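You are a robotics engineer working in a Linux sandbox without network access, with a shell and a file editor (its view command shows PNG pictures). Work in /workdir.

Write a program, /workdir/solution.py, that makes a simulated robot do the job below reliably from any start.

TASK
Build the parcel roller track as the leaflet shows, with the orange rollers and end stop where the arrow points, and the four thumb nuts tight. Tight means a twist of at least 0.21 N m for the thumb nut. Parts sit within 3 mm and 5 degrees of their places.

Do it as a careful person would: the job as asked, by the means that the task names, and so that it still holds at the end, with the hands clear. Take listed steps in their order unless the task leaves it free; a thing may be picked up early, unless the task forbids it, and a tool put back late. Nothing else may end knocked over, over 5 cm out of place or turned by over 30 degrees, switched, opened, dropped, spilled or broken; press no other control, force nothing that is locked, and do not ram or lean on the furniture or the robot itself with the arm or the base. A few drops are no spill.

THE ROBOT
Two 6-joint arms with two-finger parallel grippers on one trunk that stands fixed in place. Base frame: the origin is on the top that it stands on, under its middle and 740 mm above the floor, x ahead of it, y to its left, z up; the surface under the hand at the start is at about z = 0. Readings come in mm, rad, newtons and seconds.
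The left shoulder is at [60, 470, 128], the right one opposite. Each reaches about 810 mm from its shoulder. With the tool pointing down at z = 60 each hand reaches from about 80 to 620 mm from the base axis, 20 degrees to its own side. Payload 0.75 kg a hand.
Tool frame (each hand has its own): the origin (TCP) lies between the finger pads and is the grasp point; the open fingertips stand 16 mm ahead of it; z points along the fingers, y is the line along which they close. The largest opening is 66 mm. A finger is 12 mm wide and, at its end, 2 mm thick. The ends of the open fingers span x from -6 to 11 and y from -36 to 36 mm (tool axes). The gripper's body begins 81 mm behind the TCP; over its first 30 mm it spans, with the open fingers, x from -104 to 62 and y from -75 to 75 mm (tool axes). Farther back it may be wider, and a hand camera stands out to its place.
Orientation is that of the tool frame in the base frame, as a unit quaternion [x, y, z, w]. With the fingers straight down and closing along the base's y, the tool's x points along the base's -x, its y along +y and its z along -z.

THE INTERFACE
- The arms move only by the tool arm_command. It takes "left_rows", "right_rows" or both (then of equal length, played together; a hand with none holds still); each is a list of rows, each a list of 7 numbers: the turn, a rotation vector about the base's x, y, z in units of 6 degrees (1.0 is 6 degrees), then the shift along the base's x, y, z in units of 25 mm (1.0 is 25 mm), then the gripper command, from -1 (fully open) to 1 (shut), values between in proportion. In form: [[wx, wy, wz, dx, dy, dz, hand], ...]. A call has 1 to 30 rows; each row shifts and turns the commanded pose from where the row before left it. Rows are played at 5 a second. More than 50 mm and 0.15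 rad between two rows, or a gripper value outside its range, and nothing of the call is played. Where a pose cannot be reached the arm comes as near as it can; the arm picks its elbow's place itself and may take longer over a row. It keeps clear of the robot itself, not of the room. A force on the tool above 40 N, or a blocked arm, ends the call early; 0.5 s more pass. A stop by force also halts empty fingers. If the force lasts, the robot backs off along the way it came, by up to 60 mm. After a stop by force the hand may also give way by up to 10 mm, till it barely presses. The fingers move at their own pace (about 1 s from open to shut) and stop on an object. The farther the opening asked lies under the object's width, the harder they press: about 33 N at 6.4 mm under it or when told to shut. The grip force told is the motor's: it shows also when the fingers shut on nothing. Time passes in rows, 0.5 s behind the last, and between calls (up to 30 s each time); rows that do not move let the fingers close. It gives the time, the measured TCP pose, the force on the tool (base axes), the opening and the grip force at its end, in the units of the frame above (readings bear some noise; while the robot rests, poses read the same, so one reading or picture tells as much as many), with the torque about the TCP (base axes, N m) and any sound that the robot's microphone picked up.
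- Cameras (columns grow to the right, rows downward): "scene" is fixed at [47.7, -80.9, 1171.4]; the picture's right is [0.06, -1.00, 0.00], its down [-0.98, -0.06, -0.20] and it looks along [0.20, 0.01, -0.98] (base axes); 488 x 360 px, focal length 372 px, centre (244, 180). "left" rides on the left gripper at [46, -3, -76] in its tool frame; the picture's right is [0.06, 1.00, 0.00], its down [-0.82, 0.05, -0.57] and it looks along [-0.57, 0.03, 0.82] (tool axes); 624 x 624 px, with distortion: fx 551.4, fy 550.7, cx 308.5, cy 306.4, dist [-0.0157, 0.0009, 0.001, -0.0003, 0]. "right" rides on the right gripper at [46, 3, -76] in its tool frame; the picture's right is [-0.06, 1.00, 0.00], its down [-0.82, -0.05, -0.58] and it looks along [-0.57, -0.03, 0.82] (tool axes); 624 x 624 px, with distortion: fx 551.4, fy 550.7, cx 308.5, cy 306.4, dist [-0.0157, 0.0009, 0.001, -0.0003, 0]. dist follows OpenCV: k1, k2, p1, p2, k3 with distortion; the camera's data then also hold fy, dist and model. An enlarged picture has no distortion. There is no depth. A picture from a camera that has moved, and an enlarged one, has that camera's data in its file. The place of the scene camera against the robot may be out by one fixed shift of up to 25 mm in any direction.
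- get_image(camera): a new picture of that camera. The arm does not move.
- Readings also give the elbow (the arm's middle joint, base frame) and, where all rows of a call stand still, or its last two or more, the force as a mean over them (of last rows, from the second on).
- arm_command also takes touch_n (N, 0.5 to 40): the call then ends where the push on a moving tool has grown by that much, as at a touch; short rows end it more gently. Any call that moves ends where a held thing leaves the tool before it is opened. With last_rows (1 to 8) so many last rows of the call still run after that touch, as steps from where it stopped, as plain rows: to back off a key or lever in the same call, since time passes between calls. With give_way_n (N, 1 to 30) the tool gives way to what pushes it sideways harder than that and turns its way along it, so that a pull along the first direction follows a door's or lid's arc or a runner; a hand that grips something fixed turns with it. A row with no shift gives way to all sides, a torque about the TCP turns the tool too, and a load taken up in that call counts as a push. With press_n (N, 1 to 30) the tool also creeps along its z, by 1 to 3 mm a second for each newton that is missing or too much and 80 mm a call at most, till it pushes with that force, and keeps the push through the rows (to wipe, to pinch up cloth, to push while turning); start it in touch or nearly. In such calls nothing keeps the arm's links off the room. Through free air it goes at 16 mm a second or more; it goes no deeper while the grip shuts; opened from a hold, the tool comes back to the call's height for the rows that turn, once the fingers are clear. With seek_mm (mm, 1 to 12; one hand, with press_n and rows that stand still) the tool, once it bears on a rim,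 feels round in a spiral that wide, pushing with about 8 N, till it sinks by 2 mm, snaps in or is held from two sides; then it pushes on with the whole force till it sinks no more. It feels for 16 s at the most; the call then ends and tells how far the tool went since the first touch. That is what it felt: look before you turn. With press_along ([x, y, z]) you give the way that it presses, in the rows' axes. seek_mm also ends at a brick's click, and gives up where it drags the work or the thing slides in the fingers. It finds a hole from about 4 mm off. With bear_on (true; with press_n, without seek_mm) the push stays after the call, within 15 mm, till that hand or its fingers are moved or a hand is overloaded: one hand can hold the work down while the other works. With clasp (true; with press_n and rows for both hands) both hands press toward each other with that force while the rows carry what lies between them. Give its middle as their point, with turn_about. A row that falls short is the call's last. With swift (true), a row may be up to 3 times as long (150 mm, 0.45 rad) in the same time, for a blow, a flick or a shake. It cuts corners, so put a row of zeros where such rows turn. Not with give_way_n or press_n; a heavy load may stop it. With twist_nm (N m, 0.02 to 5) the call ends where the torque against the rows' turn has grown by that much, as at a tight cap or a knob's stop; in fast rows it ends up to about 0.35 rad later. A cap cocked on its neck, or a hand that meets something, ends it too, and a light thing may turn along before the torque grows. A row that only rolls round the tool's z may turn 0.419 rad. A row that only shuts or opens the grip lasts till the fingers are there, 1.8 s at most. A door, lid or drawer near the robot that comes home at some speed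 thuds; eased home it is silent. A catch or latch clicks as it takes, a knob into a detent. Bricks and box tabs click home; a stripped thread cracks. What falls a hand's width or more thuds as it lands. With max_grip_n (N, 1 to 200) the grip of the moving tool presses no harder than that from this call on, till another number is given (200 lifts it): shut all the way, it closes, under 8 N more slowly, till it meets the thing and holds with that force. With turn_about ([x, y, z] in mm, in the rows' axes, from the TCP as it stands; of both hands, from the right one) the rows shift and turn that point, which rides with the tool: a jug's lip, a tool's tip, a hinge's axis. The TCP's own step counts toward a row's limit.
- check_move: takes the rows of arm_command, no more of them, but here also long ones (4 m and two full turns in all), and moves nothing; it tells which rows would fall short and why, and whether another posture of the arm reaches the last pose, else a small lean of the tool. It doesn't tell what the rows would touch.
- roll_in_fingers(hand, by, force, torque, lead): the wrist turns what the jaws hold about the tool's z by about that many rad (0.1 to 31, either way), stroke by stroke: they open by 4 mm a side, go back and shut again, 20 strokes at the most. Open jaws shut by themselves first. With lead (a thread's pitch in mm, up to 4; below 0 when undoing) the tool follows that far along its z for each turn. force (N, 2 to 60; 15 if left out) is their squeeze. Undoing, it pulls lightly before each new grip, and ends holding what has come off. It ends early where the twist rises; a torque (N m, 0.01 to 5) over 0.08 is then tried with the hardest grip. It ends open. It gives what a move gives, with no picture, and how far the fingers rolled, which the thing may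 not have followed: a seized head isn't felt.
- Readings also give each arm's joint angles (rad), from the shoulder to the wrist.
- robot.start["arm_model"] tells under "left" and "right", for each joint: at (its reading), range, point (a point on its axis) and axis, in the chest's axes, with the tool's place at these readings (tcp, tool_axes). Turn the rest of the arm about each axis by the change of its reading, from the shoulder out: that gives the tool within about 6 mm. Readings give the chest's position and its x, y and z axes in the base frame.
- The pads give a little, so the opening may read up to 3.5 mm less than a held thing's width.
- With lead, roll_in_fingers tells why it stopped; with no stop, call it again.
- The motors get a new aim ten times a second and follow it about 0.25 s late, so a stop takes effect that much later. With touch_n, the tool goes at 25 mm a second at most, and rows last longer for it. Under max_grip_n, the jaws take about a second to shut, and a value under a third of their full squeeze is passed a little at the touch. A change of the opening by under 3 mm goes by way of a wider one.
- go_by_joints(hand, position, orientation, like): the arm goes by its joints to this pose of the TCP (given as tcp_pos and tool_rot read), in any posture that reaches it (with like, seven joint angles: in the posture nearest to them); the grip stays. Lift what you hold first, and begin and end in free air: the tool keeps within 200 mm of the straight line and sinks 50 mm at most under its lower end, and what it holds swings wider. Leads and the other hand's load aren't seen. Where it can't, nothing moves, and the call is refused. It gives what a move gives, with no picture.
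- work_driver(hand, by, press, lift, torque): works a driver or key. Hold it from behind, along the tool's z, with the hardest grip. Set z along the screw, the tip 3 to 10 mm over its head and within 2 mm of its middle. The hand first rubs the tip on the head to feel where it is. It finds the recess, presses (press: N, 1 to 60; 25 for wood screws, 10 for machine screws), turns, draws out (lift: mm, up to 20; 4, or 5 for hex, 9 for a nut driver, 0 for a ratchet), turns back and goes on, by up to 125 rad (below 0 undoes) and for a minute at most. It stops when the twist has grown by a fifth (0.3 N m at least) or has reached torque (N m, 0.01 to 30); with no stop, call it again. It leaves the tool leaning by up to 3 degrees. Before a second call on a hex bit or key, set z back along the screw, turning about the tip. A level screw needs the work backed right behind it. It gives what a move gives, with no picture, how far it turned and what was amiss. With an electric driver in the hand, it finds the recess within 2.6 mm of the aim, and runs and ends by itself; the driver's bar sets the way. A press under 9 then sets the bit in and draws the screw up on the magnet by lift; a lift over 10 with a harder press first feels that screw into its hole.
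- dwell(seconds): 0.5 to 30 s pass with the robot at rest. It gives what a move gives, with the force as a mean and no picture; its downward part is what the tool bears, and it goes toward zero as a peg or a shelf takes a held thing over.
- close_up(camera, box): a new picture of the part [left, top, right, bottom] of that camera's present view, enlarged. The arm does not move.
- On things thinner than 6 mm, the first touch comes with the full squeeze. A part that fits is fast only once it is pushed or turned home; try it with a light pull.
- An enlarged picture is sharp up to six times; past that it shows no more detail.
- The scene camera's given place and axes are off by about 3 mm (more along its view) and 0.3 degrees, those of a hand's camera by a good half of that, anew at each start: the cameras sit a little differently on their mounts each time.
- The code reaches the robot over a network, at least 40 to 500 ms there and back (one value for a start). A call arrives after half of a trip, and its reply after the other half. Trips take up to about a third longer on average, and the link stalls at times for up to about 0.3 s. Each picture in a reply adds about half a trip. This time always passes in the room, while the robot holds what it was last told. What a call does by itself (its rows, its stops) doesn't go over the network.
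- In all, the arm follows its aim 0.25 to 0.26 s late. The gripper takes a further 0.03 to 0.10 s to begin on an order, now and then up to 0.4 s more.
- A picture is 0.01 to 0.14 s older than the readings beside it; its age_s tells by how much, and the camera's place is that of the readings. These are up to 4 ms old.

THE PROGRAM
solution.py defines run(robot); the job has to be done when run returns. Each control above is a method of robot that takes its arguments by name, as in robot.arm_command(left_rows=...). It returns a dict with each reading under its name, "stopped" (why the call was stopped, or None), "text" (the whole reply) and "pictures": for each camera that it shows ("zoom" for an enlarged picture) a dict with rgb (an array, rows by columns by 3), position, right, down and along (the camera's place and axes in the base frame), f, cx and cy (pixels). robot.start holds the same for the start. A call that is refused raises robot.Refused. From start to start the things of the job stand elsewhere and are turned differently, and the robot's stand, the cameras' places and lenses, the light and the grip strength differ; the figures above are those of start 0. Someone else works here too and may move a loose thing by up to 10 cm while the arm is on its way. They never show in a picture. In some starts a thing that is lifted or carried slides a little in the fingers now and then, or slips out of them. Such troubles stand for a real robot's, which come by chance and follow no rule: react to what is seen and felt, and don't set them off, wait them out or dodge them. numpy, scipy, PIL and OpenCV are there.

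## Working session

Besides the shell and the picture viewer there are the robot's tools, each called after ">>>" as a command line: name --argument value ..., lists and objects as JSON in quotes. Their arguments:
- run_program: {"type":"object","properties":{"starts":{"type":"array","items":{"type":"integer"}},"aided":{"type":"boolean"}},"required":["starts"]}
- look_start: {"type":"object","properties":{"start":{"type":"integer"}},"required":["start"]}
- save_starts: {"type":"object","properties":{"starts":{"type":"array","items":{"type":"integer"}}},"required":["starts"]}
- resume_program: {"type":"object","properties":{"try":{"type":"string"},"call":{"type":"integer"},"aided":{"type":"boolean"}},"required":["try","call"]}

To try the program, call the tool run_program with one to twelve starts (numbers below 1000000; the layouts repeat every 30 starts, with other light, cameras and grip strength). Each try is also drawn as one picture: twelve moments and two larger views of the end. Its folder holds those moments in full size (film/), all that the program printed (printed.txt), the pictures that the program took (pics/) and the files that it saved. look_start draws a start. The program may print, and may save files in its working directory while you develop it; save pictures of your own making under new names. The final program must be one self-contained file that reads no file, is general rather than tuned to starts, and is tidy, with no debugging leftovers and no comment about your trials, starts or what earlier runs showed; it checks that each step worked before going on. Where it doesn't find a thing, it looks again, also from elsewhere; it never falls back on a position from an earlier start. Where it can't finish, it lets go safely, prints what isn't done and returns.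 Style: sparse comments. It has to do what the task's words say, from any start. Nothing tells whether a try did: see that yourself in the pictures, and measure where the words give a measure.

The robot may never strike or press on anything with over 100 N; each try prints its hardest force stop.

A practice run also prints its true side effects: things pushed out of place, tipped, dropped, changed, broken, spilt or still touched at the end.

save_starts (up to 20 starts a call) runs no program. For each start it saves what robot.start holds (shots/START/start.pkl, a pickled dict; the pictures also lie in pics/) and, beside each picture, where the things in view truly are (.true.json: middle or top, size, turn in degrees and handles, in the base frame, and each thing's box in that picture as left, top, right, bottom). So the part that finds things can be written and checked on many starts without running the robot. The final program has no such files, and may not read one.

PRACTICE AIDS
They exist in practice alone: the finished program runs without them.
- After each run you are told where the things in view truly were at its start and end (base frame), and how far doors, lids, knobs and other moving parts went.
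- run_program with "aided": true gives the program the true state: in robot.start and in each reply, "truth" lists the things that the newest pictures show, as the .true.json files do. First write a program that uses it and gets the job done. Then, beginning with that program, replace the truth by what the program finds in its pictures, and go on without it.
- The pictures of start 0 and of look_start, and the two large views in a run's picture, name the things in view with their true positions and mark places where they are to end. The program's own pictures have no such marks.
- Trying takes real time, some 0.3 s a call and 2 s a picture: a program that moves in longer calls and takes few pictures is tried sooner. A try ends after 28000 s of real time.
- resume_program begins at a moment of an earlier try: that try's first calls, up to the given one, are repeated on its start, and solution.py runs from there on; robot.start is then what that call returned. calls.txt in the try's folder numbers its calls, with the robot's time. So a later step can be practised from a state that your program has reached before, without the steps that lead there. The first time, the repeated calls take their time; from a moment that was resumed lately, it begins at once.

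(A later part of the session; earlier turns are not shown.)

```bash
cd /workdir; cat src/a_base.py src/b_shapes.py src/c_view.py
```

```text
"""Builds the parcel roller track. Lengths are in mm, angles in rad."""
import os

os.environ.setdefault('OPENBLAS_NUM_THREADS', '1')

import cv2
import numpy as np
from scipy.linalg import block_diag
from scipy.optimize import linear_sum_assignment
from scipy.spatial import ConvexHull
from scipy.spatial.transform import Rotation

cv2.setNumThreads(1)
PI = np.pi
DEG = PI / 180


# ---------------------------------------------------------------- poses

def pose(p=(0, 0, 0), R=None):
    T = np.eye(4)
    T[:3, 3] = p
    if R is not None:
        T[:3, :3] = R
    return T


def turn(axis, angle):
    """Rotation about x, y or z, or a stack of them."""
    i, j = {'x': (1, 2), 'y': (2, 0), 'z': (0, 1)}[axis]
    T = np.tile(np.eye(4), np.shape(angle) + (1, 1))
    T[..., i, i] = T[..., j, j] = np.cos(angle)
    T[..., j, i] = np.sin(angle)
    T[..., i, j] = -np.sin(angle)
    return T


def shift(x=0., y=0., z=0.):
    return pose((x, y, z))


def flat(x, y, z, yaw):
    return shift(x, y, z) @ turn('z', yaw)


def inv(T):
    return np.linalg.inv(T)


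def exp6(x):
    return pose(x[:3], cv2.Rodrigues(np.array(x[3:], float))[0])


def log6(T):
    return np.r_[T[:3, 3], Rotation.from_matrix(T[:3, :3]).as_rotvec()]


def apply(T, X):
    return np.asarray(X, float) @ np.swapaxes(T[..., :3, :3], -1, -2) + (T[:3, 3] if T.ndim == 2 else T[..., None, :3, 3])


def adjoint(T):
    """Maps a small motion in the frame T to the same motion about the base's origin."""
    R, A = T[:3, :3], np.zeros((6, 6))
    A[:3, :3] = A[3:, 3:] = R
    A[:3, 3:] = np.cross(T[:3, 3], R.T).T
    return A


def norm(v):
    return np.linalg.norm(v, axis=-1)


def unit(v):
    return v / np.maximum(norm(v), 1e-12)[..., None]


def wrap(a):
    return (a + PI) % (2 * PI) - PI


def yaw_of(T):
    return np.arctan2(T[1, 0], T[0, 0])


def between(A, B, t):
    """Poses on the straight way from A to B."""
    d = log6(inv(A) @ B)
    return np.array([A @ exp6(d * k) for k in t])


DOWN = turn('y', PI)


# ---------------------------------------------------------------- the kit

TABLE, GREY, RED, BLUE, YELLOW, BLACK, STEEL, ORANGE, WOOD, BRASS, ROBOT, HOLE = range(12)
CORNER, ROD, DECAL = range(3)
STUD_X, STUD_Y, STUD_TOP = 142., 60., 78.
PITCH, TIGHT, FIRM = 1.25, .21, .36
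NOTCHES = 36. * np.arange(-3, 4)
RACK_HEIGHT = 23.6
AXES = {'x': np.eye(3)[[1, 2, 0]], 'y': np.array([[1., 0, 0], [0, 0, 1], [0, -1, 0]]), 'z': np.eye(3)}


def circle(r, centre=(0, 0), n=32):
    a = np.arange(n) * 2 * PI / n
    return r * np.c_[np.cos(a), np.sin(a)] + centre


def rect(x0, x1, y0, y1):
    return np.array([[x0, y0], [x1, y0], [x1, y1], [x0, y1]], float)


def prism(poly, lo, hi, axis='z'):
    return np.array([[*p, z] for p in poly for z in (lo, hi)]) @ AXES[axis]


class Shape:
    """Convex solids, which hide and block, and the edges that a camera sees."""

    def __init__(self, rough=.17):
        self.solids, self.edges, self.boxes, self.rounding = [], [], [], []
        self.rough = rough

    def solid(self, points, material, axis='z', radius=0.):
        planes = np.unique(ConvexHull(points).equations.round(5), axis=0)
        self.solids.append((planes[:, :3], -planes[:, 3], material))
        self.boxes.append([np.min(points, 0), np.max(points, 0)])
        self.rounding.append((AXES[axis], radius))
        return self

    def edge(self, a, b, n1, n2, material, kind, radius=0.):
        self.edges.append(np.r_[a, b, n1, n2, material, kind, radius])

    def outline(self, poly, lo, hi, material, radius, axis='z', sides=True, bottom=True):
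        M = AXES[axis]
        d = unit(np.roll(poly, -1, 0) - poly)
        n = np.c_[d[:, 1], -d[:, 0], 0 * d[:, 0]] @ M
        for i, (a, b) in enumerate(zip(poly, np.roll(poly, -1, 0))):
            for z, face in [(hi, M[2])] + [(lo, -M[2])] * bottom:
                self.edge(np.r_[a, z] @ M, np.r_[b, z] @ M, n[i], face, material, CORNER, radius)
            if sides and d[i - 1, 0] * d[i, 1] > d[i - 1, 1] * d[i, 0]:
                self.edge(np.r_[a, lo] @ M, np.r_[a, hi] @ M, n[i - 1], n[i], material, CORNER, radius)
        return self

    def box(self, x, y, height, material, radius, bottom=True):
        poly = rect(-x, x, -y, y)
        return self.solid(prism(poly, 0, height), material).outline(poly, 0, height, material, radius, bottom=bottom)

    def rod(self, r, lo, hi, material, radius, centre=(0, 0), axis='z'):
        M = AXES[axis]
        self.solid(prism(circle(1.02 * r, centre, 12), lo, hi, axis), material, axis, r)
        for a, b in (lo, hi), (hi, lo):
            self.edge(np.r_[centre, a] @ M, np.r_[centre, b] @ M, M[0], M[1], material, ROD, r)
        return self if radius is None else self.outline(circle(r, centre), lo, hi, material, radius, axis, sides=False)

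    def stud(self, centre):
        rim = np.c_[circle(3, centre, 24), np.full(24, STUD_TOP)]
        for a, b in zip(rim, np.roll(rim, -1, 0)):
            self.edge(a, b, unit(np.cross(unit(b - a), [0, 0, 1]) + [0, 0, 1]), [0, 0, 1], STEEL, CORNER)
        return self.rod(3.9, 10, STUD_TOP - 2, STEEL, None, centre).solid(prism(circle(3.1, centre, 8), 70, STUD_TOP), STEEL)

    def decal(self, poly, z, material, up=1):
        for a, b in zip(poly, np.roll(poly, -1, 0)):
            d = unit(b - a)
            self.edge(np.r_[a, z], np.r_[b, z], [0, 0, up], [d[1], -d[0], 0], material, DECAL)
        return self

    def holes(self, r, xs, top):
        for x in xs:
            self.decal(circle(r, (x, 0)), top, HOLE).decal(circle(r, (x, 0)), 0, HOLE, -1)
        return self

    def done(self):
        self.boxes = np.array(self.boxes)
        self.lo, self.hi = self.boxes[:, 0].min(0), self.boxes[:, 1].max(0)
        self.middle, self.size = (self.lo + self.hi) / 2, norm(self.hi - self.lo) / 2
        if self.edges:
            E = np.array(self.edges)
            length = norm(E[:, 3:6] - E[:, :3])
            n = np.maximum(1, length.round()).astype(int)
            t = np.concatenate([(np.arange(k) + .5) / k for k in n])[:, None]
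            self.E, self.step = np.repeat(E, n, 0), np.repeat(length / n, n)
            self.X = self.E[:, :3] * (1 - t) + self.E[:, 3:6] * t
            self.tangent = unit(self.E[:, 3:6] - self.E[:, :3])
            self.rank = np.arange(len(t)) * 0.6180339887 % 1
            self.skin = self.X[self.rank < self.step / 12]
        return self

    def contour(self, k, eye):
        """The edge points k seen from eye: place, outward direction, whether shown, whether an inner crease."""
        E, X = self.E[k], self.X[k]
        n1, n2, kind, r = E[:, 6:9], E[:, 9:12], E[:, 13:14], E[:, 14:]
        v = unit(eye - X)
        f1, f2 = (n1 * v).sum(1, keepdims=True), (n2 * v).sum(1, keepdims=True)
        crease = (kind == CORNER) & (f1 > 0) & (f2 > 0)
        out = unit(np.cross(self.tangent[k], v))
        side = (out * np.where(crease, n1 - n2, np.where(kind == DECAL, n2, n1 + n2))).sum(1, keepdims=True)
        out = np.where((side < 0) & (kind != ROD), -out, out)
        shown = (kind == ROD) | (f1 > .15 * (kind == DECAL)) | (kind == CORNER) & (f2 > 0)
        X = X - (kind == CORNER) * r * (n1 + n2) / (1 + (n1 * n2).sum(1, keepdims=True))
        shown &= ~crease | ~np.isin(E[:, 12:13], (BLACK, BRASS))
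        return X + r * np.where(crease, unit(n1 + n2), out), out, shown[:, 0], crease[:, 0]


def bed_shape():
    arrow = np.array([[-108.3, -10], [52.7, -10], [52.7, -29.7], [113.1, 0], [52.7, 29.7], [52.7, 10], [-108.3, 10]])
    s = Shape().box(160, 75, 10, GREY, .9, bottom=False).decal(arrow, 10.35, RED)
    s.solid(prism(arrow[[0, 1, 5, 6]], 1, 10.35), RED).solid(prism(arrow[2:5], 1, 10.35), RED)
    for centre in rect(-STUD_X, STUD_X, -STUD_Y, STUD_Y):
        s.stud(centre)
    return s.done()


def rail_shape():
    w, c, floor = 3.5, 1.5, 19.7
    poly = [(-156, 0), (156, 0), (156, 30)]
    for x in NOTCHES[::-1]:
        poly += [(x + w + c, 30), (x + w, 30 - c), (x + w, floor), (x - w, floor), (x - w, 30 - c), (x - w - c, 30)]
    s = Shape().outline(np.array(poly + [(-156, 30)], float), -9, 9, BLUE, .55, 'y')
    s.solid(prism(rect(-156, 156, -9, 9), 0, floor), BLUE)
    for a, b in zip(np.r_[-156, NOTCHES + w], np.r_[NOTCHES - w, 156]):
        tooth = [(a, floor), (b, floor), (b, 30 - c), (b - c * (b < 156), 30), (a + c * (a > -156), 30), (a, 30 - c)]
        s.solid(prism(tooth, -9, 9, 'y'), BLUE)
    return s.holes(4.75, (-STUD_X, STUD_X), 30).done()


def roller_shape(material):
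    s = Shape(.25).rod(10, -46.1, 46.1, material, .6, axis='x').rod(9, -49.1, 49.1, BLACK, .4, axis='x')
    return s.rod(3, -66, 66, STEEL, .4, axis='x').done()


def nut_shape():
    head = circle(14, n=12) @ turn('z', 15 * DEG)[:2, :2]
    s = Shape(.3).solid(prism(head, 5, 15), BRASS, radius=14).outline(head, 5, 15, BRASS, .3)
    return s.rod(7.7, 0, 5, BRASS, .1).decal(circle(4.3), 15, HOLE).done()


def block(x0, x1, y0, y1, z0, z1, material=ROBOT, shape=None):
    return (shape or Shape()).solid(prism(rect(x0, x1, y0, y1), z0, z1), material)


SHAPES = {
    'bed': bed_shape(),
    'rail': rail_shape(),
    'steel': roller_shape(STEEL),
    'orange': roller_shape(ORANGE),
    'bar': Shape().box(156, 8, 16, YELLOW, .5).holes(4.75, (-STUD_X, STUD_X), 16).done(),
    'stop': Shape().box(74, 9, 12, RED, .5).box(30, 13, 24, BLACK, 3, bottom=False).holes(4.75, (-STUD_Y, STUD_Y), 12).done(),
    'spacer': Shape().rod(9.5, 0, 12, BLACK, .4).holes(4.65, [0], 12).done(),
    'nut': nut_shape(),
}
COUNT = {'bed': 1, 'rail': 2, 'bar': 2, 'stop': 1, 'orange': 2, 'steel': 5, 'nut': 4, 'spacer': 2}
NAMES = {'rail': 'notched rail', 'steel': 'steel roller', 'orange': 'brake roller', 'bar': 'guide bar', 'stop': 'end stop',
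         'spacer': 'spacer', 'nut': 'thumb nut'}
GOALS = {
    'rail': [shift(0, y, 10.6) for y in (-STUD_Y, STUD_Y)],
    'steel': [flat(x, 0, 33.3, PI / 2) for x in NOTCHES[:5]],
    'orange': [flat(x, 0, 33.3, PI / 2) for x in NOTCHES[5:]],
    'bar': [shift(0, y, 40.6) for y in (-STUD_Y, STUD_Y)],
    'stop': [flat(STUD_X, 0, 56.6, PI / 2)],
    'spacer': [shift(-STUD_X, y, 56.6) for y in (-STUD_Y, STUD_Y)],
    'nut': [shift(x, y, 68.6) for x, y in rect(-STUD_X, STUD_X, -STUD_Y, STUD_Y)],
}
ROLLERS, ROUND = ('steel', 'orange'), ('spacer', 'nut')
RACK = block(-66, 66, -29, 29, 0, 6, WOOD)
RACK = block(52, 62, -29, 29, 0, 27, WOOD, block(-62, -52, -29, 29, 0, 27, WOOD, RACK)).done()
MAST = block(-33, 33, -33, 33, 0, 700, shape=block(-48, 48, -48, 48, 0, 50)).done()
FOOT = Shape().rod(112, 0, 40, ROBOT, None).rod(62, 0, 175, ROBOT, None).done()
LEAFLET = block(0, 150, -216, 216, 0, 320).done()

# A finger's cross-sections in the tool frame: z, x from, x to, inner y, outer y.
FINGER = np.array([[16, -3, 8, 0, 2], [-36, -22, 24, 3.8, 23.5], [-54, -29, 29, 5.3, 26.5], [-81, -21, 21, 7, 26.5]])
PALM = block(-30, 30, -77, 77, -125, -81, shape=block(-40, 40, -40, 40, -245, -125))
PALM = block(-128, -30, -26, 26, -142, -84, shape=block(30, 62, -12, 12, -92, -66, shape=PALM)).done()
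LINK = block(-36, 36, -36, 36, 0, 300, shape=block(-60, 60, -50, 50, -55, 55)).done()


def finger_shape(side, grow=1.2):
    points = [[x, side * y, z + grow] for z, x0, x1, y0, y1 in FINGER
              for x in (x0 - grow, x1 + grow) for y in (y0 - grow / 2, y1 + grow)]
    return Shape().solid(np.array(points), ROBOT).done()


FINGERS = {side: finger_shape(side) for side in (-1, 1)}


# ---------------------------------------------------------------- pictures

# For each material, the ranges of log(red/green), log(blue/green) and brightness, with the table as white.
LOOK = np.float32([
    [-.12, .16, -.22, .12, .40, 1.5],
    [-.20, .08, -.08, .20, .12, .72],
    [.60, 1.5, -.30, .20, .15, 1.1],
    [-.95, -.25, .35, 1.0, .08, .95],
    [.03, .36, -1.5, -.55, .20, 1.3],
    [-.20, .20, -.20, .20, .00, .36],
    [-.25, .30, -.45, .25, .22, 2.2],
    [.50, 1.1, -1.3, -.45, .20, 1.2],
    [.12, .42, -.58, -.22, .18, 1.1],
    [.15, .55, -1.5, -.55, .18, 1.3],
    [-.20, .20, -.20, .20, .00, .45],
    [-2., 2.0, -2.0, 2.0, .00, 2.0]])


def traits(colour):
    q = np.log(np.maximum(colour, 0) + np.float32(.04))
    return q[..., 0] - q[..., 1], q[..., 2] - q[..., 1], (colour[..., 0] + colour[..., 1] + colour[..., 2]) / 3


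def likeness(seen, material, give=(.12, .12, .1)):
    B = LOOK[material]
    return np.exp(-.5 * sum((np.maximum(np.maximum(B[..., 2 * i] - t, t - B[..., 2 * i + 1]), 0) / give[i]) ** 2
                            for i, t in enumerate(seen)))


def cast(eye, rays, bodies):
    """Depth, material and body that each ray meets first."""
    depth = eye[2] / np.maximum(-rays[:, 2], 1e-6)
    material, who = np.zeros(len(rays), int), np.full(len(rays), -1)
    ahead = unit(rays)
    for i, (shape, T) in enumerate(bodies):
        c = apply(T, shape.middle) - eye
        k = np.flatnonzero(ahead @ c >= np.sqrt(c @ c - shape.size ** 2)) if norm(c) > shape.size else np.arange(len(rays))
        o, d = (eye - T[:3, 3]) @ T[:3, :3], rays[k] @ T[:3, :3] + 1e-9
        t0, t1 = (shape.lo - o) / d, (shape.hi - o) / d
        inside = np.maximum(np.minimum(t0, t1).max(1), 0) < np.maximum(t0, t1).min(1)
        k, d = k[inside], d[inside]
        for normals, offsets, m in shape.solids if len(k) else ():
            slope = normals @ d.T + 1e-12
            t = (offsets - normals @ o)[:, None] / slope
            near, far = np.where(slope < 0, t, 0).max(0), np.where(slope > 0, t, 1e9).min(0)
            hit = (near > 0) & (near < far) & (near < depth[k])
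            depth[k[hit]], material[k[hit]], who[k[hit]] = near[hit], m, i
    return depth, material, who


class View:
    def __init__(self, camera, picture):
        self.camera, self.rgb = camera, np.asarray(picture['rgb'], np.uint8)
        self.size = np.array(self.rgb.shape[1::-1])
        self.f = np.array([picture['f'], picture.get('fy') or picture['f']], float)
        self.c = np.array([picture['cx'], picture['cy']]) - .5
        self.k = np.zeros(5) if picture.get('dist') is None else np.array(picture['dist'], float)
        U, _, V = np.linalg.svd(np.c_[picture['right'], picture['down'], picture['along']])
        self.given = pose(picture['position'], U @ V)

    def pixels(self, Xc):
        x = Xc[..., :2] / np.maximum(Xc[..., 2:], 1e-3)
        r2, p = np.minimum((x * x).sum(-1, keepdims=True), 4), self.k[[3, 2]]
        return (x * (1 + r2 * (self.k[0] + r2 * self.k[1]) + 2 * (x @ p)[..., None]) + r2 * p) * self.f + self.c

    def rays(self, u):
        x = np.c_[(u - self.c) / self.f, np.ones(len(u))]
        for _ in range(2):
            x[:, :2] += (u - self.pixels(x)) / self.f
        return x

    def within(self, u, margin=4):
        return ((u >= margin) & (u <= self.size - 1 - margin)).all(-1)

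    def balance(self, Tc, bodies, white):
        """Scales the colours so that the table is white; gives the table's colour."""
        u = np.stack(np.meshgrid(*[np.linspace(3, n - 4, 36).astype(int) for n in self.size]), -1).reshape(-1, 2)
        rays = self.rays(u) @ Tc[:3, :3].T
        depth, _, who = cast(Tc[:3, 3], rays, bodies)
        X = Tc[:3, 3] + rays * depth[:, None]
        colour = self.rgb[u[:, 1], u[:, 0]] + 1.
        tinted = colour / (white if white is not None else colour.mean())
        plain = (who < 0) & (abs(X[:, 0] - 280) < 280) & (abs(X[:, 1]) < 560) & (colour.min(1) > 12)
        plain &= np.ptp(tinted, axis=1) < (.35 if white is None else .18) * tinted.mean(1)
        if white is not None:
            plain &= tinted.mean(1) > .68
        if plain.sum() > 60 or white is None:
            colour = colour[plain if plain.any() else ...]
            level = colour.sum(1)
            white = np.median(colour[(level >= np.percentile(level, 55)) & (level <= np.percentile(level, 92))], 0)
        self.image = (self.rgb / white).astype(np.float32)
        return white

    def samples(self, Tc, bodies, wanted, gap=7):
        """Points on those edges of the wanted bodies that this picture should show."""
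        found = [np.zeros((0, 12))]
        for i in wanted:
            shape, T = bodies[i]
            M = inv(Tc) @ T
            centre = apply(M, shape.middle)
            reach = shape.size * self.f[0] / max(centre[2] - shape.size, 1)
            if centre[2] < -shape.size or centre[2] > shape.size and not self.within(self.pixels(centre), -1.5 * reach):
                continue
            spacing = np.clip(shape.size * self.f[0] / max(centre[2], 20) / 8, 2, gap)
            k = np.flatnonzero(shape.rank < self.f[0] / np.maximum(apply(M, shape.X)[:, 2], 20) * shape.step / spacing)
            X, out, shown, crease = shape.contour(k, inv(M)[:3, 3])
            Xc = apply(M, X)
            u = self.pixels(Xc)
            along = 10 * (self.pixels(apply(M, X + .1 * shape.tangent[k])) - u)
            n = unit(along[:, ::-1] * [1, -1])
            n *= np.sign(((self.pixels(apply(M, X + .1 * out)) - u) * n).sum(1, keepdims=True))
            keep = shown & (Xc[:, 2] > 20) & self.within(u) & (shape.rank[k] < norm(along) * shape.step[k] / spacing)
            found.append(np.c_[np.full(len(k), i), X, u, n, Xc[:, 2], crease, shape.E[k, 12:14]][keep])
        A = np.vstack(found)
        body, u, n, z, material, kind = A[:, 0], A[:, 4:6], A[:, 6:8], A[:, 8], A[:, 10], A[:, 11]
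        off = n * np.maximum(2.5, .6 * self.f[0] / z)[:, None]
        depth, met, who = (a.reshape(3, -1) for a in
                           cast(Tc[:3, 3], self.rays(np.vstack([u - off, u + off, u])) @ Tc[:3, :3].T, bodies))
        keep = (who[0] == body) & ((met[0] == material) | (kind == DECAL)) & ((met[1] == material) == (A[:, 9] > 0))
        keep &= (depth[2] > z - np.where(kind == ROD, 12, 4)) & ((depth[1] > z - 3) | (who[1] == body))
        S = dict(body=body.astype(int), X=A[:, 1:4], u=u, n=n, z=z, inner=material.astype(int), outer=met[1])
        return {name: a[keep] for name, a in S.items()}

    def match(self, S, u, reach):
        """Looks across each sample for its edge, up to reach pixels from u; gives the offsets and how well they fit."""
        R = int(np.ceil(reach.max()))
        k = np.arange(-R - 3, R + 4, dtype=np.float32)
        u, n = np.float32(u), np.float32(S['n'])
        P = sum(cv2.remap(self.image, u[:, :1] + n[:, :1] * k + a * n[:, 1:], u[:, 1:] + n[:, 1:] * k - a * n[:, :1],
                          cv2.INTER_LINEAR, borderMode=cv2.BORDER_REPLICATE) for a in (-1.2, 0, 1.2)) / 3
        slope = np.sqrt(((P[:, 2:] - P[:, :-2]) ** 2).sum(2)) / 2
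        before, g, after = slope[:, 1:-3], slope[:, 2:-2], slope[:, 3:-1]
        i, j = np.nonzero((g >= before) & (g > after) & (g > .012) & (abs(k[3:-3]) <= reach[:, None] + .5))
        inner, outer, beyond = S['inner'][i], S['outer'][i], traits(P[i, j + 6])
        fits = likeness(beyond, outer)
        distinct = (inner != outer) & (inner != STEEL) & (inner != HOLE) & (outer != STEEL)
        fits = np.where(distinct, np.maximum(fits, .3) * (1.05 - likeness(beyond, inner) * (1 - fits)),
                        np.maximum(fits, .3 * (inner == STEEL)))
        fits *= likeness(traits(P[i, j]), inner) * g[i, j] / (g[i, j] + .04)
        score = np.zeros(g.shape)
        score[i, j] = fits * np.exp(-.6 * (k[3:-3][j] / reach[i]) ** 2)
        i, j = np.arange(len(g)), score.argmax(1)
        a, b, c = before[i, j], g[i, j], after[i, j]
        return j - R + np.clip(.5 * (a - c) / np.minimum(a - 2 * b + c, -1e-6), -.5, .5), score[i, j] * (score[i, j] > .08)

    def best_shift(self, sets, reach):
        """Of several sets of samples, the one that a shift of up to reach pixels lays best on the picture."""
        step = int(np.clip(reach // 16, 2, 6))
        R = int(reach // step) + 1
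        small = traits(cv2.resize(self.image, None, fx=1 / step, fy=1 / step, interpolation=cv2.INTER_AREA))
        maps = [np.pad(likeness(small, m), R + 4, constant_values=.3) for m in range(HOLE)]
        best = (-1, 0, np.zeros(2))
        for index, S in enumerate(sets):
            k = np.flatnonzero((S['inner'] != S['outer']) & (S['inner'] != HOLE))
            k = k[::len(k) // 300 + 1]
            a, b = ((S['u'][k] + s * (step + 1) * S['n'][k] + .5) // step + 4 for s in (-1, 1))
            total = np.zeros((2 * R + 1,) * 2)
            for (x, y), (p, q), m in zip(a.astype(int), b.astype(int), S['inner'][k]):
                total += maps[m][y:y + 2 * R + 1, x:x + 2 * R + 1] * (1 - maps[m][q:q + 2 * R + 1, p:p + 2 * R + 1])
            total /= len(k) + 10
            if total.max() > best[0]:
                best = (total.max(), index, (np.array(np.unravel_index(total.argmax(), total.shape))[::-1] - R) * step)
        return best

    def from_above(self, Tc, xs, ys, z):
        """The picture laid on the level plane at height z, and where it covers that plane."""
        M = inv(Tc).astype(np.float32)
        Xc = np.float32(xs)[:, None, None] * M[:3, 0] + np.float32(ys)[None, :, None] * M[:3, 1] + (z * M[:3, 2] + M[:3, 3])
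        u = self.pixels(Xc).astype(np.float32)
        return cv2.remap(self.image, u, None, cv2.INTER_LINEAR), self.within(u, 1) & (Xc[..., 2] > 30)


def stitch(whole, tiles):
    """One large picture from enlarged parts of a fixed camera's view."""
    views = [View('scene', t) for t in tiles]
    f = views[0].f[0]
    corners = np.array([[(-v.c * f / v.f), ((v.size - v.c) * f / v.f)] for v in views])
    centre, size = -corners[:, 0].min(0), np.ptp(corners.reshape(-1, 2), axis=0).astype(int)
    rgb = np.zeros((size[1], size[0], 3), np.uint8)
    for v in [View('scene', whole)] + views:
        s = f / v.f[0]
        M = np.c_[s * np.eye(2), centre - s * v.c]
        cover = cv2.warpAffine(np.full(v.rgb.shape[:2], 255, np.uint8), M, tuple(size)) == 255
        rgb[cover] = cv2.warpAffine(v.rgb, M, tuple(size), flags=cv2.INTER_CUBIC, borderMode=cv2.BORDER_REPLICATE)[cover]
    return View('scene', dict(whole, rgb=rgb, f=f, fy=f, dist=None, cx=centre[0] + .5, cy=centre[1] + .5))
```

```bash
cd /workdir; cat src/d_arm.py src/e_world.py
```

```text
# ---------------------------------------------------------------- the arms

JOINTS = [0, 1, 3, 4, 5, 6]
# What is learnt about an arm, in groups of six: its joints' zeros, its foot, its sag, its camera's mount, and the rest.
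ZERO, BASE, SAG, MOUNT, REST = (slice(6 * i, 6 * i + 6) for i in range(5))
ARM_DOUBT = np.r_[.03, .02, .025, .06, .05, .05, 2, 2, 2, .005, .005, .005, 0, .0006, .003, .008, .008, 0,
                  1.5, 1.5, 1.5, .004, .004, .004, .3, .3, .3, .001, .001, .001]
WEIGHTS = np.array([1., .9, .9]) * 9.81e-3


def finger_points():
    z = 16 - np.array([0, 3, 7, 11, 16, 22, 29, 37, 46, 56, 70, 85])
    x0, x1, y0, y1 = (np.interp(-z, -FINGER[:, 0], FINGER[:, i]) for i in range(1, 5))
    rim = [np.c_[x0 + (x1 - x0) * t, y, z] for y, n in ((y0, 3), (y1, 5)) for t in np.linspace(0, 1, n)]
    return np.vstack(rim)


FINGER_POINTS = finger_points()
PALM_BALLS = np.array([[0, y, -108, 35] for y in (-56, -19, 19, 56)] + [
    [-55, 0, -113, 35], [-96, 0, -113, 37], [46, 0, -80, 19], [0, 0, -155, 48], [0, 0, -205, 50]], float)


class Arm:
    def __init__(self, name, start):
        self.name, self.side = name, 1 if name == 'left' else -1
        model = start['arm_model'][name]
        point = np.array(model['point'], float)
        self.shoulder = point[1] + np.round(start['chest position'])
        self.lengths = norm(point[3] - point[1]), norm(point[5] - point[3]), norm(model['tcp'] - point[5])
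        self.bend = model['at'][3] - np.arccos(unit(point[3] - point[1]) @ unit(point[5] - point[3]))
        self.sign = np.where([1, 0, 0, 1, 0, 1], np.round(model['axis'][0][2]), 1)
        self.limits = np.array(model['range'])[JOINTS].T + [[.06], [-.06]]
        self.limits[0, [2, 3, 4]] = self.bend + .48, -1.6, .3
        self.limits[1, 3] = 1.6
        self.x = np.zeros(30)
        self.read(start)
        self.mount = inv(self.frames(self.a)[-1]) @ View(name, start['pictures'][name]).given
        self.squeeze, self.held, self.last_seen = -1., None, self.a
        self.drive = Drive(self)

    def read(self, reply):
        """Joint angles that fit both the joint readings and the finer reading of the TCP."""
        a = np.array(reply[self.name + '_joint angles'])[JOINTS] * self.sign
        F = self.frames(a)
        T = pose(reply[self.name + '_tcp_pos'], Rotation.from_quat(reply[self.name + '_tool_rot']).as_matrix())
        w = 1 / np.array([.1, .1, .1, .001, .001, .001])
        J = inv(adjoint(F[-1])) @ self.twists(F) * w[:, None]
        self.a = a + np.linalg.solve(J.T @ J + np.eye(6) / .0007 ** 2, J.T @ (w * log6(inv(F[-1]) @ T)))
        self.width = reply[self.name + '_grip_width']
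        self.twist = -np.array(reply[self.name + '_moment']) @ T[:3, 2]

    def frames(self, a):
        """The frames after the six joints, and the tool's, as the robot reckons them."""
        a = np.moveaxis(np.asarray(a), -1, 0)
        steps = [turn('y', a[1] + self.bend), shift(z=self.lengths[0]) @ turn('y', a[2] - self.bend),
                 shift(z=self.lengths[1]) @ turn('z', a[3]), turn('y', a[4]), turn('z', a[5]), shift(z=self.lengths[2])]
        F = [pose(self.shoulder) @ turn('z', a[0])]
        for step in steps:
            F.append(F[-1] @ step)
        return F

    def twists(self, F):
        axes = np.array([T[:3, i] for T, i in zip(F, (2, 1, 1, 2, 1, 2))])
        return np.c_[np.cross([T[:3, 3] for T in F[:6]], axes), axes].T

    def angles(self, T):
        upper, fore, hand = self.lengths
        w = T[..., :3, 3] - hand * T[..., :3, 2] - self.shoulder
        swing = np.arctan2(w[..., 1], w[..., 0])
        elbow = np.arccos(np.clip(((w * w).sum(-1) - upper ** 2 - fore ** 2) / (2 * upper * fore), -1, np.cos(.36)))
        lean = np.arctan2(norm(w[..., :2]), w[..., 2]) - np.arctan2(fore * np.sin(elbow), upper + fore * np.cos(elbow))
        M = turn('y', -lean - elbow) @ turn('z', -swing) @ T
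        return np.stack([swing, lean - self.bend, elbow + self.bend, np.arctan2(M[..., 1, 2], M[..., 0, 2]),
                         np.arccos(np.clip(M[..., 2, 2], -1, 1)), np.arctan2(M[..., 2, 1], -M[..., 2, 0])], -1)

    def loads(self, a):
        """Roughly, gravity's torque on each joint."""
        F = self.frames(a)
        p = [T[..., :3, 3] for T in F]
        masses = np.stack([(p[1] + p[2]) / 2, (p[2] + p[3]) / 2, .6 * p[3] + .4 * p[6]], -2)
        torque = []
        for i, (axis, first) in enumerate(zip((2, 1, 1, 2, 1, 2), (0, 0, 1, 2, 2, 2))):
            r = WEIGHTS[first:] @ (masses[..., first:, :] - p[i][..., None, :])
            torque.append(r[..., 0] * F[i][..., 1, axis] - r[..., 1] * F[i][..., 0, axis])
        return np.stack(torque, -1)

    def base(self):
        return pose(self.shoulder) @ exp6(self.x[BASE]) @ pose(-self.shoulder)

    def true_frames(self, a):
        B = self.base()
        F = [B @ T for T in self.frames(a + self.x[ZERO] + self.x[SAG] * self.loads(a))]
        return F[:-1] + [F[-1] @ exp6(self.x[REST])]

    def tool(self, a=None):
        """Where the tool truly is at these readings."""
        return self.true_frames(self.a if a is None else a)[-1]

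    def solve(self, T):
        """The readings at which the tool is truly at T."""
        a = self.angles(inv(self.base()) @ T @ inv(exp6(self.x[REST]))) - self.x[ZERO]
        return a - self.x[SAG] * self.loads(a)

    def aside(self, swing, radius, height):
        """A posture with the hand high up, swung out to the arm's own side."""
        return self.angles(pose(self.shoulder * [1, 1, 0]) @ turn('z', self.side * swing) @ shift(radius, 0, height) @ DOWN)

    def room(self, a):
        """How far the joints are from their limits."""
        return np.minimum(a - self.limits[0], self.limits[1] - a).min(-1)

    def bodies(self, a=None):
        F = self.true_frames(self.a if a is None else a)
        fingers = [(FINGERS[s], F[6] @ shift(y=s * self.width / 2)) for s in FINGERS]
        return fingers + [(PALM, F[6]), (LINK, F[1]), (LINK, F[2]), (FOOT, pose(self.shoulder * [1, 1, 0]))]

    def balls(self, a):
        """Centres and radii of balls that cover the arm down to the palm."""
        F = self.true_frames(a)
        along = np.outer([0, 75, 150, 225], [0, 0, 1])
        centres = np.concatenate([apply(F[6], PALM_BALLS[:, :3]), apply(F[2], along), apply(F[1], along[3:])], -2)
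        return centres, np.r_[PALM_BALLS[:, 3], 66, 46, 46, 46, 46]


# For each joint: its sag for each N m of load, and how far it trails through friction at no load and for each N m.
DROOP = np.array([0, 2.55, 2.15, 10, 3.2, 0]) / 1000
FRICTION = np.array([[2.5, 3.2, 7.3, 2.3, 2.9, 2.7], [0, 1.45, 0, 5, 5, 0]]) / 1000


class Drive:
    """A Kalman filter over where an arm's command stands, a drifting offset of each joint, and each joint's friction."""

    def __init__(self, arm):
        self.arm, self.offset, self.scale = arm, np.zeros(6), np.ones(6)
        self.P = np.diag(np.r_[np.zeros(6), np.full(6, .002), np.full(6, .25)] ** 2)
        self.resume()

    def friction(self, a):
        return FRICTION[0] + FRICTION[1] * abs(self.arm.loads(a))

    def aim(self, a, sliding):
        """The command that brings joints which slide that way to a."""
        return self.arm.frames(a - DROOP * self.arm.loads(a) - self.offset + self.scale * self.friction(a) * sliding)[-1]

    def jacobian(self):
        F = self.arm.frames(self.arm.a)
        return inv(adjoint(F[-1]) @ block_diag(F[-1][:3, :3].T, np.eye(3))) @ self.arm.twists(F)

    def resume(self):
        """After a stop, the command is one that holds the arm where it is."""
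        self.command = self.aim(self.arm.a, 0)
        A = self.jacobian() * self.friction(self.arm.a) * .7
        self.P[:6] = self.P[:, :6] = 0
        self.P[:6, :6] = A @ A.T

    def learn(self, start, goal, sliding):
        a, friction, way = self.arm.a, self.friction(goal), norm(goal - start)
        size, keep = np.sqrt(friction / .003), np.exp(-way / .15 - .05)
        error = np.clip(a - goal, -.02, .02) + (1 - keep) * self.offset
        self.offset *= keep
        self.P[6:12] *= keep
        self.P[:, 6:12] *= keep
        self.P[6:12, 6:12] += np.diag((1 - keep ** 2) * (.0023 * size) ** 2)
        k = (abs(sliding) == 1) & (((a - start) * sliding > .001) | (abs(goal - start) > .003))
        H = np.c_[inv(self.jacobian()), np.eye(6), -np.diag(friction * sliding)][k]
        gain = self.P @ H.T @ inv(H @ self.P @ H.T + np.diag((.002 * size[k]) ** 2))
        x = gain @ error[k]
        self.P -= gain @ H @ self.P
        self.command = pose(x[:3]) @ self.command @ exp6(np.r_[0, 0, 0, x[3:6]])
        self.offset, self.scale = self.offset + x[6:12], np.clip(self.scale + x[12:], .4, 2)


# ---------------------------------------------------------------- what is known

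FACES = turn('z', DEG * np.array([0, 10, -10]))


def doubt(across, height, tilt, yaw):
    return np.array([across, across, height, tilt, tilt, yaw], float)


def agreement(J, ends, matched):
    """The share of edge points that match: along the part, across it or at its ends, whichever is worst."""
    w = unit(J[:, :3])[:, [0, 1, 0]] ** 2
    w[:, 2] *= ends
    return ((matched @ w + 3 * matched.mean()) / (w.sum(0) + 3)).min()


def key_points(kind):
    """The points of a part that have to meet the studs or the notches."""
    x = {'rail': STUD_X, 'bar': STUD_X, 'stop': STUD_Y, 'steel': STUD_Y, 'orange': STUD_Y}.get(kind, 0)
    return np.array([[-x, 0, 0], [x, 0, 0], [0, 0, 15 * (kind not in ROLLERS)]], float)


class Part:
    """A part, with its pose in its holder's frame: the table's (None), the bed's or a hand's."""

    def __init__(self, kind, index):
        self.kind, self.shape, self.index = kind, SHAPES[kind], index
        self.T, self.holder, self.lost = np.eye(4), None, True
        self.goal, self.seat, self.rack, self.racked, self.found = None, None, None, False, False

    def off_seat(self):
        X = key_points(self.kind)
        return norm(apply(self.T, X) - apply(self.seat, X)).max()


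class World:
    """A Kalman filter over the errors of arms and cameras and the poses of all parts, fed with edges in pictures."""

    def __init__(self, start):
        self.arms = {name: Arm(name, start) for name in ('left', 'right')}
        for i, arm in enumerate(self.arms.values()):
            arm.index = 6 + 30 * i + np.arange(30)
        self.scene = np.zeros(6)
        kinds = [kind for kind, count in COUNT.items() for _ in range(count)]
        self.parts = [Part(kind, 66 + 6 * i + np.arange(6)) for i, kind in enumerate(kinds)]
        self.bed, self.whites, self.leaflets, self.ruled_out = self.parts[0], {}, [], []
        self.forget()

    def forget(self):
        """Keeps the estimates, but doubts them as much as at first."""
        self.P = np.diag(np.r_[doubt(15, 15, .006, .006), ARM_DOUBT, ARM_DOUBT, np.zeros(6 * len(self.parts))] ** 2)
        for p in self.known():
            self.lay(p, p.T)

    def of(self, *kinds):
        return [p for p in self.parts if p.kind in kinds]

    def refit(self, views):
        """Fits the same pictures anew, now that the errors are known well enough for the filter to be linear."""
        self.forget()
        prior = np.diag(self.P).copy()
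        x = np.concatenate([self.scene] + [np.r_[a.x[:REST.start], np.zeros(6)] for a in self.arms.values()])
        for view in views:
            self.advance(view)
            self.observe(view, limit=3)
        self.nudge(self.P[:, :len(x)] @ (-x / np.maximum(prior[:len(x)], 1e-12)))

    def lose(self, part):
        """Notes that a part is not where it was thought to be."""
        self.ruled_out.append((part.kind, self.where(part)[:2, 3]))
        part.lost = True

    def other(self, arm):
        return self.arms['right' if arm.name == 'left' else 'left']

    def put(self, part, T, holder, sigma):
        """Sets a part's pose in the base frame afresh."""
        part.holder, part.lost, part.racked = holder, False, False
        part.T = inv(self.frame(holder)[0]) @ T
        self.P[part.index] = self.P[:, part.index] = 0
        self.blur(part, sigma)

    def blur(self, part, sigma, axes=None):
        """Adds doubt to a part's pose, along the axes of the base or of another thing."""
        R = self.where(axes)[:3, :3].T @ self.where(part)[:3, :3]
        A = block_diag(R.T, R.T) * sigma
        if part.kind in ROLLERS + ('spacer',):
            A[3 if part.kind in ROLLERS else 5] = 0
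        self.P[np.ix_(part.index, part.index)] += A @ A.T

    def loosen(self, part, amount):
        """A held part may have slid along the pads, and turned on them."""
        self.blur(part, amount * np.array([1, .15, 1, .004, .015, .03 if part.kind == 'nut' else .004]), part.holder)

    def built(self):
        return [p for p in self.parts if p is self.bed or p.goal is not None]

    def jostle(self):
        """The bed may have slid a little, and the parts on it within their play."""
        self.blur(self.bed, doubt(.7, 0, 0, .003))
        for p in self.parts:
            if p.goal is not None and p.kind != 'nut':
                play = 1. if p.kind in ROLLERS else .6
                self.put(p, self.where(self.bed) @ p.seat, self.bed, doubt(play, .3, .3 / p.shape.size, play / p.shape.size))

    def frame(self, thing, postures=None):
        """A thing's pose, and how it moves with the filter's state."""
        G = np.zeros((6, len(self.P)))
        if thing is None:
            return np.eye(4), G
        if isinstance(thing, Part):
            T, G = self.frame(thing.holder, postures)
            T = T @ thing.T
            G[:, thing.index] = adjoint(T)
            return T, G
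        a = postures[thing.name] if postures else thing.a
        F = thing.true_frames(a)
        J, i = thing.twists(F), thing.index
        G[:, i[ZERO]], G[:, i[SAG]] = J, J * thing.loads(a)
        G[:, i[BASE]], G[:, i[REST]] = adjoint(pose(thing.shoulder)), adjoint(F[-1])
        return F[-1], G

    def where(self, thing, postures=None):
        if isinstance(thing, Part):
            return self.where(thing.holder, postures) @ thing.T
        return np.eye(4) if thing is None else thing.tool(postures[thing.name] if postures else None)

    def camera(self, view):
        if view.camera == 'scene':
            G = np.zeros((6, len(self.P)))
            G[:, :6] = adjoint(view.given)
            return view.given @ exp6(self.scene), G
        arm = self.arms[view.camera]
        T, G = self.frame(arm, view.postures)
        T = T @ arm.mount @ exp6(arm.x[MOUNT])
        G[:, arm.index[MOUNT]] = adjoint(T)
        return T, G

    def fixtures(self):
        for p in self.parts:
            if p.racked:
                p.rack = flat(*p.T[:2, 3], 0, yaw_of(p.T))
        return [(RACK, p.rack) for p in self.parts if p.rack is not None] + [(MAST, np.eye(4))]

    def bodies(self, parts, postures=None):
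        arms = [b for name, arm in self.arms.items() for b in arm.bodies(postures[name] if postures else None)]
        return [(p.shape, self.where(p, postures)) for p in parts] + self.fixtures() + arms

    def known(self):
        return [p for p in self.parts if not p.lost]

    def accept(self, view):
        """Notes the arms' postures for a new picture, and balances its colours."""
        if view.camera in self.arms:
            arm = self.arms[view.camera]
            a = arm.angles(view.given @ inv(arm.mount))
            arm.a = arm.a + wrap(a - arm.a)
        view.postures = {name: arm.a for name, arm in self.arms.items()}
        self.advance(view)
        self.whites[view.camera] = view.balance(self.camera(view)[0], self.bodies(self.known()), self.whites.get(view.camera))
        return view

    def advance(self, view):
        """What the arm model leaves unexplained changes as the arm moves."""
        for name, arm in self.arms.items():
            i, keep = arm.index[REST], np.exp(-norm(view.postures[name] - arm.last_seen) / .5 - .02)
            arm.x[REST] *= keep
            self.P[i] *= keep
            self.P[:, i] *= keep
            self.P[i, i] += (1 - keep ** 2) * ARM_DOUBT[REST] ** 2
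            arm.last_seen = view.postures[name]

    def save(self):
        return self.P.copy(), self.scene.copy(), [a.x.copy() for a in self.arms.values()], [p.T for p in self.parts]

    def restore(self, saved):
        self.P, self.scene = saved[0].copy(), saved[1].copy()
        for arm, x in zip(self.arms.values(), saved[2]):
            arm.x = x.copy()
        for part, T in zip(self.parts, saved[3]):
            part.T = T

    def nudge(self, dx):
        self.scene += dx[:6]
        for arm in self.arms.values():
            arm.x += dx[arm.index]
        for part in self.parts:
            part.T = part.T @ exp6(dx[part.index])

    def rate(self, views, part):
        """The share of a part's edges that fit these pictures, and how many there are."""
        n, share = np.array([self.observe(view, [part], learn=False).get(part, (0, 0)) for view in views]).T
        return np.sqrt(n) @ share / max(np.sqrt(n).sum(), 1), n.sum()

    def acquire(self, views, part, place, nudges, least):
        """Fits a part from several first guesses, made by place(nudge), and keeps the best one if it fits well enough."""
        before, state = self.save(), (part.holder, part.lost, part.racked)
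        best = least, None
        for nudge in nudges:
            place(nudge)
            for view in views:
                self.observe(view, [part])
            share, n = self.rate(views, part)
            if share > best[0] and n >= 20:
                best = share, self.save()
            self.restore(before)
            if share > .8 and best[1]:
                break
        if best[1]:
            self.restore(best[1])
        else:
            part.holder, part.lost, part.racked = state
        return bool(best[1])

    def acquire_lying(self, view, part, T, least=.66):
        steps = (0, 0), (8, 0), (-8, 0), (0, 7), (0, -7), (18, 0), (-18, 0), (8, 7), (8, -7), (-8, 7), (-8, -7), (34, 0), (-34, 0)
        nudges = {'nut': FACES, 'spacer': FACES[:1]}.get(part.kind, [shift(*d) for d in steps])
        T = flat(*T[:3, 3], yaw_of(T))
        return self.acquire([view], part, lambda D: self.lay(part, T @ D), nudges, least)

    def acquire_held(self, views, part, least):
        arm, T = part.holder, part.T

        def place(D):
            self.put(part, arm.tool() @ D @ T, arm, doubt(.2, .2, .004, .004))
            self.loosen(part, 2.5)

        steps = [shift(x, 0, z) @ turn('y', p) for p in (0, .06, -.06, .14, -.14, .24, -.24) for z in (0, 5) for x in (0, 7, -7)]
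        return self.acquire(views, part, place, steps, least)

    def turn_faces(self, view, nut):
        """Turns a nut until its twelve faces fit the picture best."""
        T, shares = nut.T, []
        self.blur(nut, doubt(0, 0, 0, .08))
        for D in FACES:
            nut.T = T @ D
            shares.append(self.observe(view, [nut], learn=False).get(nut, (0, 0))[1])
        nut.T = T @ FACES[np.argmax(shares)]

    def lay(self, part, T):
        racked = part.kind in ROLLERS and T[2, 3] > 17
        height = RACK_HEIGHT if racked else 10 * (part.kind in ROLLERS)
        self.put(part, flat(*T[:2, 3], height, yaw_of(T)), None, doubt(40, .3 if racked else .05, .04 / part.shape.size, .1))
        part.racked = racked

    def aim(self, view, reach=90):
        """Turns a hand camera that is still far off until the parts lie about where it shows them."""
        Tc, G = self.camera(view)
        parts = self.known()
        bodies = self.bodies(parts, view.postures)
        S = view.samples(Tc, bodies, range(len(parts)), 10)
        if len(S['u']) < 60:
            return
        rolls = DEG * np.arange(-6, 6.1, 2)
        sets = [dict(S, u=view.c + (S['u'] - view.c) @ turn('z', r)[:2, :2]) for r in rolls]
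        sets = [{name: a[view.within(s['u'])] for name, a in s.items()} for s in sets]
        _, i, d = view.best_shift(sets, reach)
        # The shift tells where the middle of the parts lies in the picture, the roll how they are turned.
        centre = view.rays(S['u'].mean(0)[None])[0]
        z = S['z'].mean()
        seen = self.frame(parts[np.bincount(S['body']).argmax()], view.postures)[1]
        D = inv(adjoint(Tc)) @ (seen - G)
        H = np.array([[1 / z, 0, -centre[0] / z, 0, 1, 0], [0, 1 / z, -centre[1] / z, -1, 0, 0], [0, 0, 0, 0, 0, 1]]) @ D
        gain = self.P @ H.T @ inv(H @ self.P @ H.T + np.diag([.008, .008, .025]) ** 2)
        self.nudge(gain @ np.r_[d / view.f, -rolls[i]])

    def observe(self, view, only=None, limit=6., learn=True):
        """Fits the parts to a picture. Gives for each part how many edge points should show and the share that do."""
        parts = self.known()
        Tc, Gc = self.camera(view)
        bodies = self.bodies(parts, view.postures)
        S = view.samples(Tc, bodies, [i for i, p in enumerate(parts) if only is None or p in only])
        counts = np.bincount(S['body'], minlength=len(parts))
        used = np.flatnonzero(counts >= 6)
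        if not len(used):
            return {}
        S = {name: a[counts[S['body']] >= 6] for name, a in S.items()}
        rows = [np.flatnonzero(S['body'] == i) for i in used]
        Z = [inv(Tc) @ bodies[i][1] for i in used]
        pad = np.eye(7, 6)
        D = np.vstack([pad @ inv(adjoint(bodies[i][1])) @ (self.frame(parts[i], view.postures)[1] - Gc) for i in used])
        shake = np.vstack([pad @ inv(adjoint(z)) for z in Z]) * doubt(.1, .1, .0003, .0003)
        scale = view.f[0] / S['z']
        # Each part has seven unknowns: its pose, and by how much glare and blur make it look wider.
        slack = np.concatenate([(.05 + .2 / scale[k].mean()) * np.r_[doubt(1, 1, *[1 / parts[i].shape.size] * 2), 1.3]
                                for i, k in zip(used, rows)])
        C = D @ self.P @ D.T + shake @ shake.T + np.diag(slack ** 2)
        fine = np.maximum(.6, np.array([p.shape.rough for p in parts])[S['body']] * scale)
        ends = (abs(S['X'][:, 0]) > 135) & (S['inner'] != GREY) & (S['inner'] != STEEL)
        y, u, J = np.zeros(len(C)), S['u'].copy(), np.zeros((len(scale), 7))
        J[:, 6] = scale * (S['inner'] != S['outer']) * (S['inner'] != HOLE)
        body, valid = np.searchsorted(used, S['body']), np.ones(len(used))
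        for stage in range(7):
            spread = np.zeros(len(u))
            for b, k in enumerate(rows):
                own = slice(7 * b, 7 * b + 7)
                M = Z[b] @ exp6(y[own][:6])
                Xc = apply(M, S['X'][k])
                u[k] = view.pixels(Xc) + S['n'][k] * J[k, 6:] * y[own][6]
                g = S['n'][k] * view.f / Xc[:, 2:]
                g = np.c_[g, -(g * Xc[:, :2]).sum(1) / Xc[:, 2]] @ M[:3, :3]
                J[k, :6] = np.c_[g, np.cross(S['X'][k], g)]
                spread[k] = np.sqrt(((J[k] @ C[own, own]) * J[k]).sum(1))
            if stage == 0:
                reach = np.clip(3 * spread + 2, 0, np.minimum(limit * scale + 2, 36))
                tracked = np.array([np.median(spread[k] / scale[k]) < 2 for k in rows])
            else:
                reach = .6 * reach
            final = (reach < 5 * fine).all() or stage == 6
            reach = np.maximum(reach, 4 * fine)
            offset, fit = view.match(S, u, reach)
            step = np.zeros(len(C))
            for tight in .6, .4, .25, .18, .18, .18:
                r = offset - (J * step.reshape(-1, 7)[body]).sum(1)
                matched = (fit > 0) & (abs(r) < 1.5 * fine)
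                if final and tight < .2:
                    share = np.array([agreement(J[k], ends[k], matched[k]) for k in rows])
                    valid = (share > .4) | tracked & np.array([matched[k].mean() > .5 for k in rows])
                w = valid[body] * fit / (1 + (r / (tight * reach)) ** 2) ** 2 * .25 / fine ** 2
                A = block_diag(*[(J[k].T * w[k]) @ J[k] for k in rows])
                pull = np.concatenate([(J[k].T * w[k]) @ offset[k] for k in rows]) + A @ y
                keep = inv(np.eye(len(C)) + A @ C)
                step = C @ keep @ pull - y
            y += step
            if final:
                break
        if learn:
            PD = self.P @ D.T
            self.nudge(PD @ keep @ pull)
            self.P -= PD @ keep @ A @ PD.T
            self.P = (self.P + self.P.T) / 2
        view.fit = S, u, r, fit
        return {parts[i]: (len(k), s) for i, k, s in zip(used, rows, share)}
```

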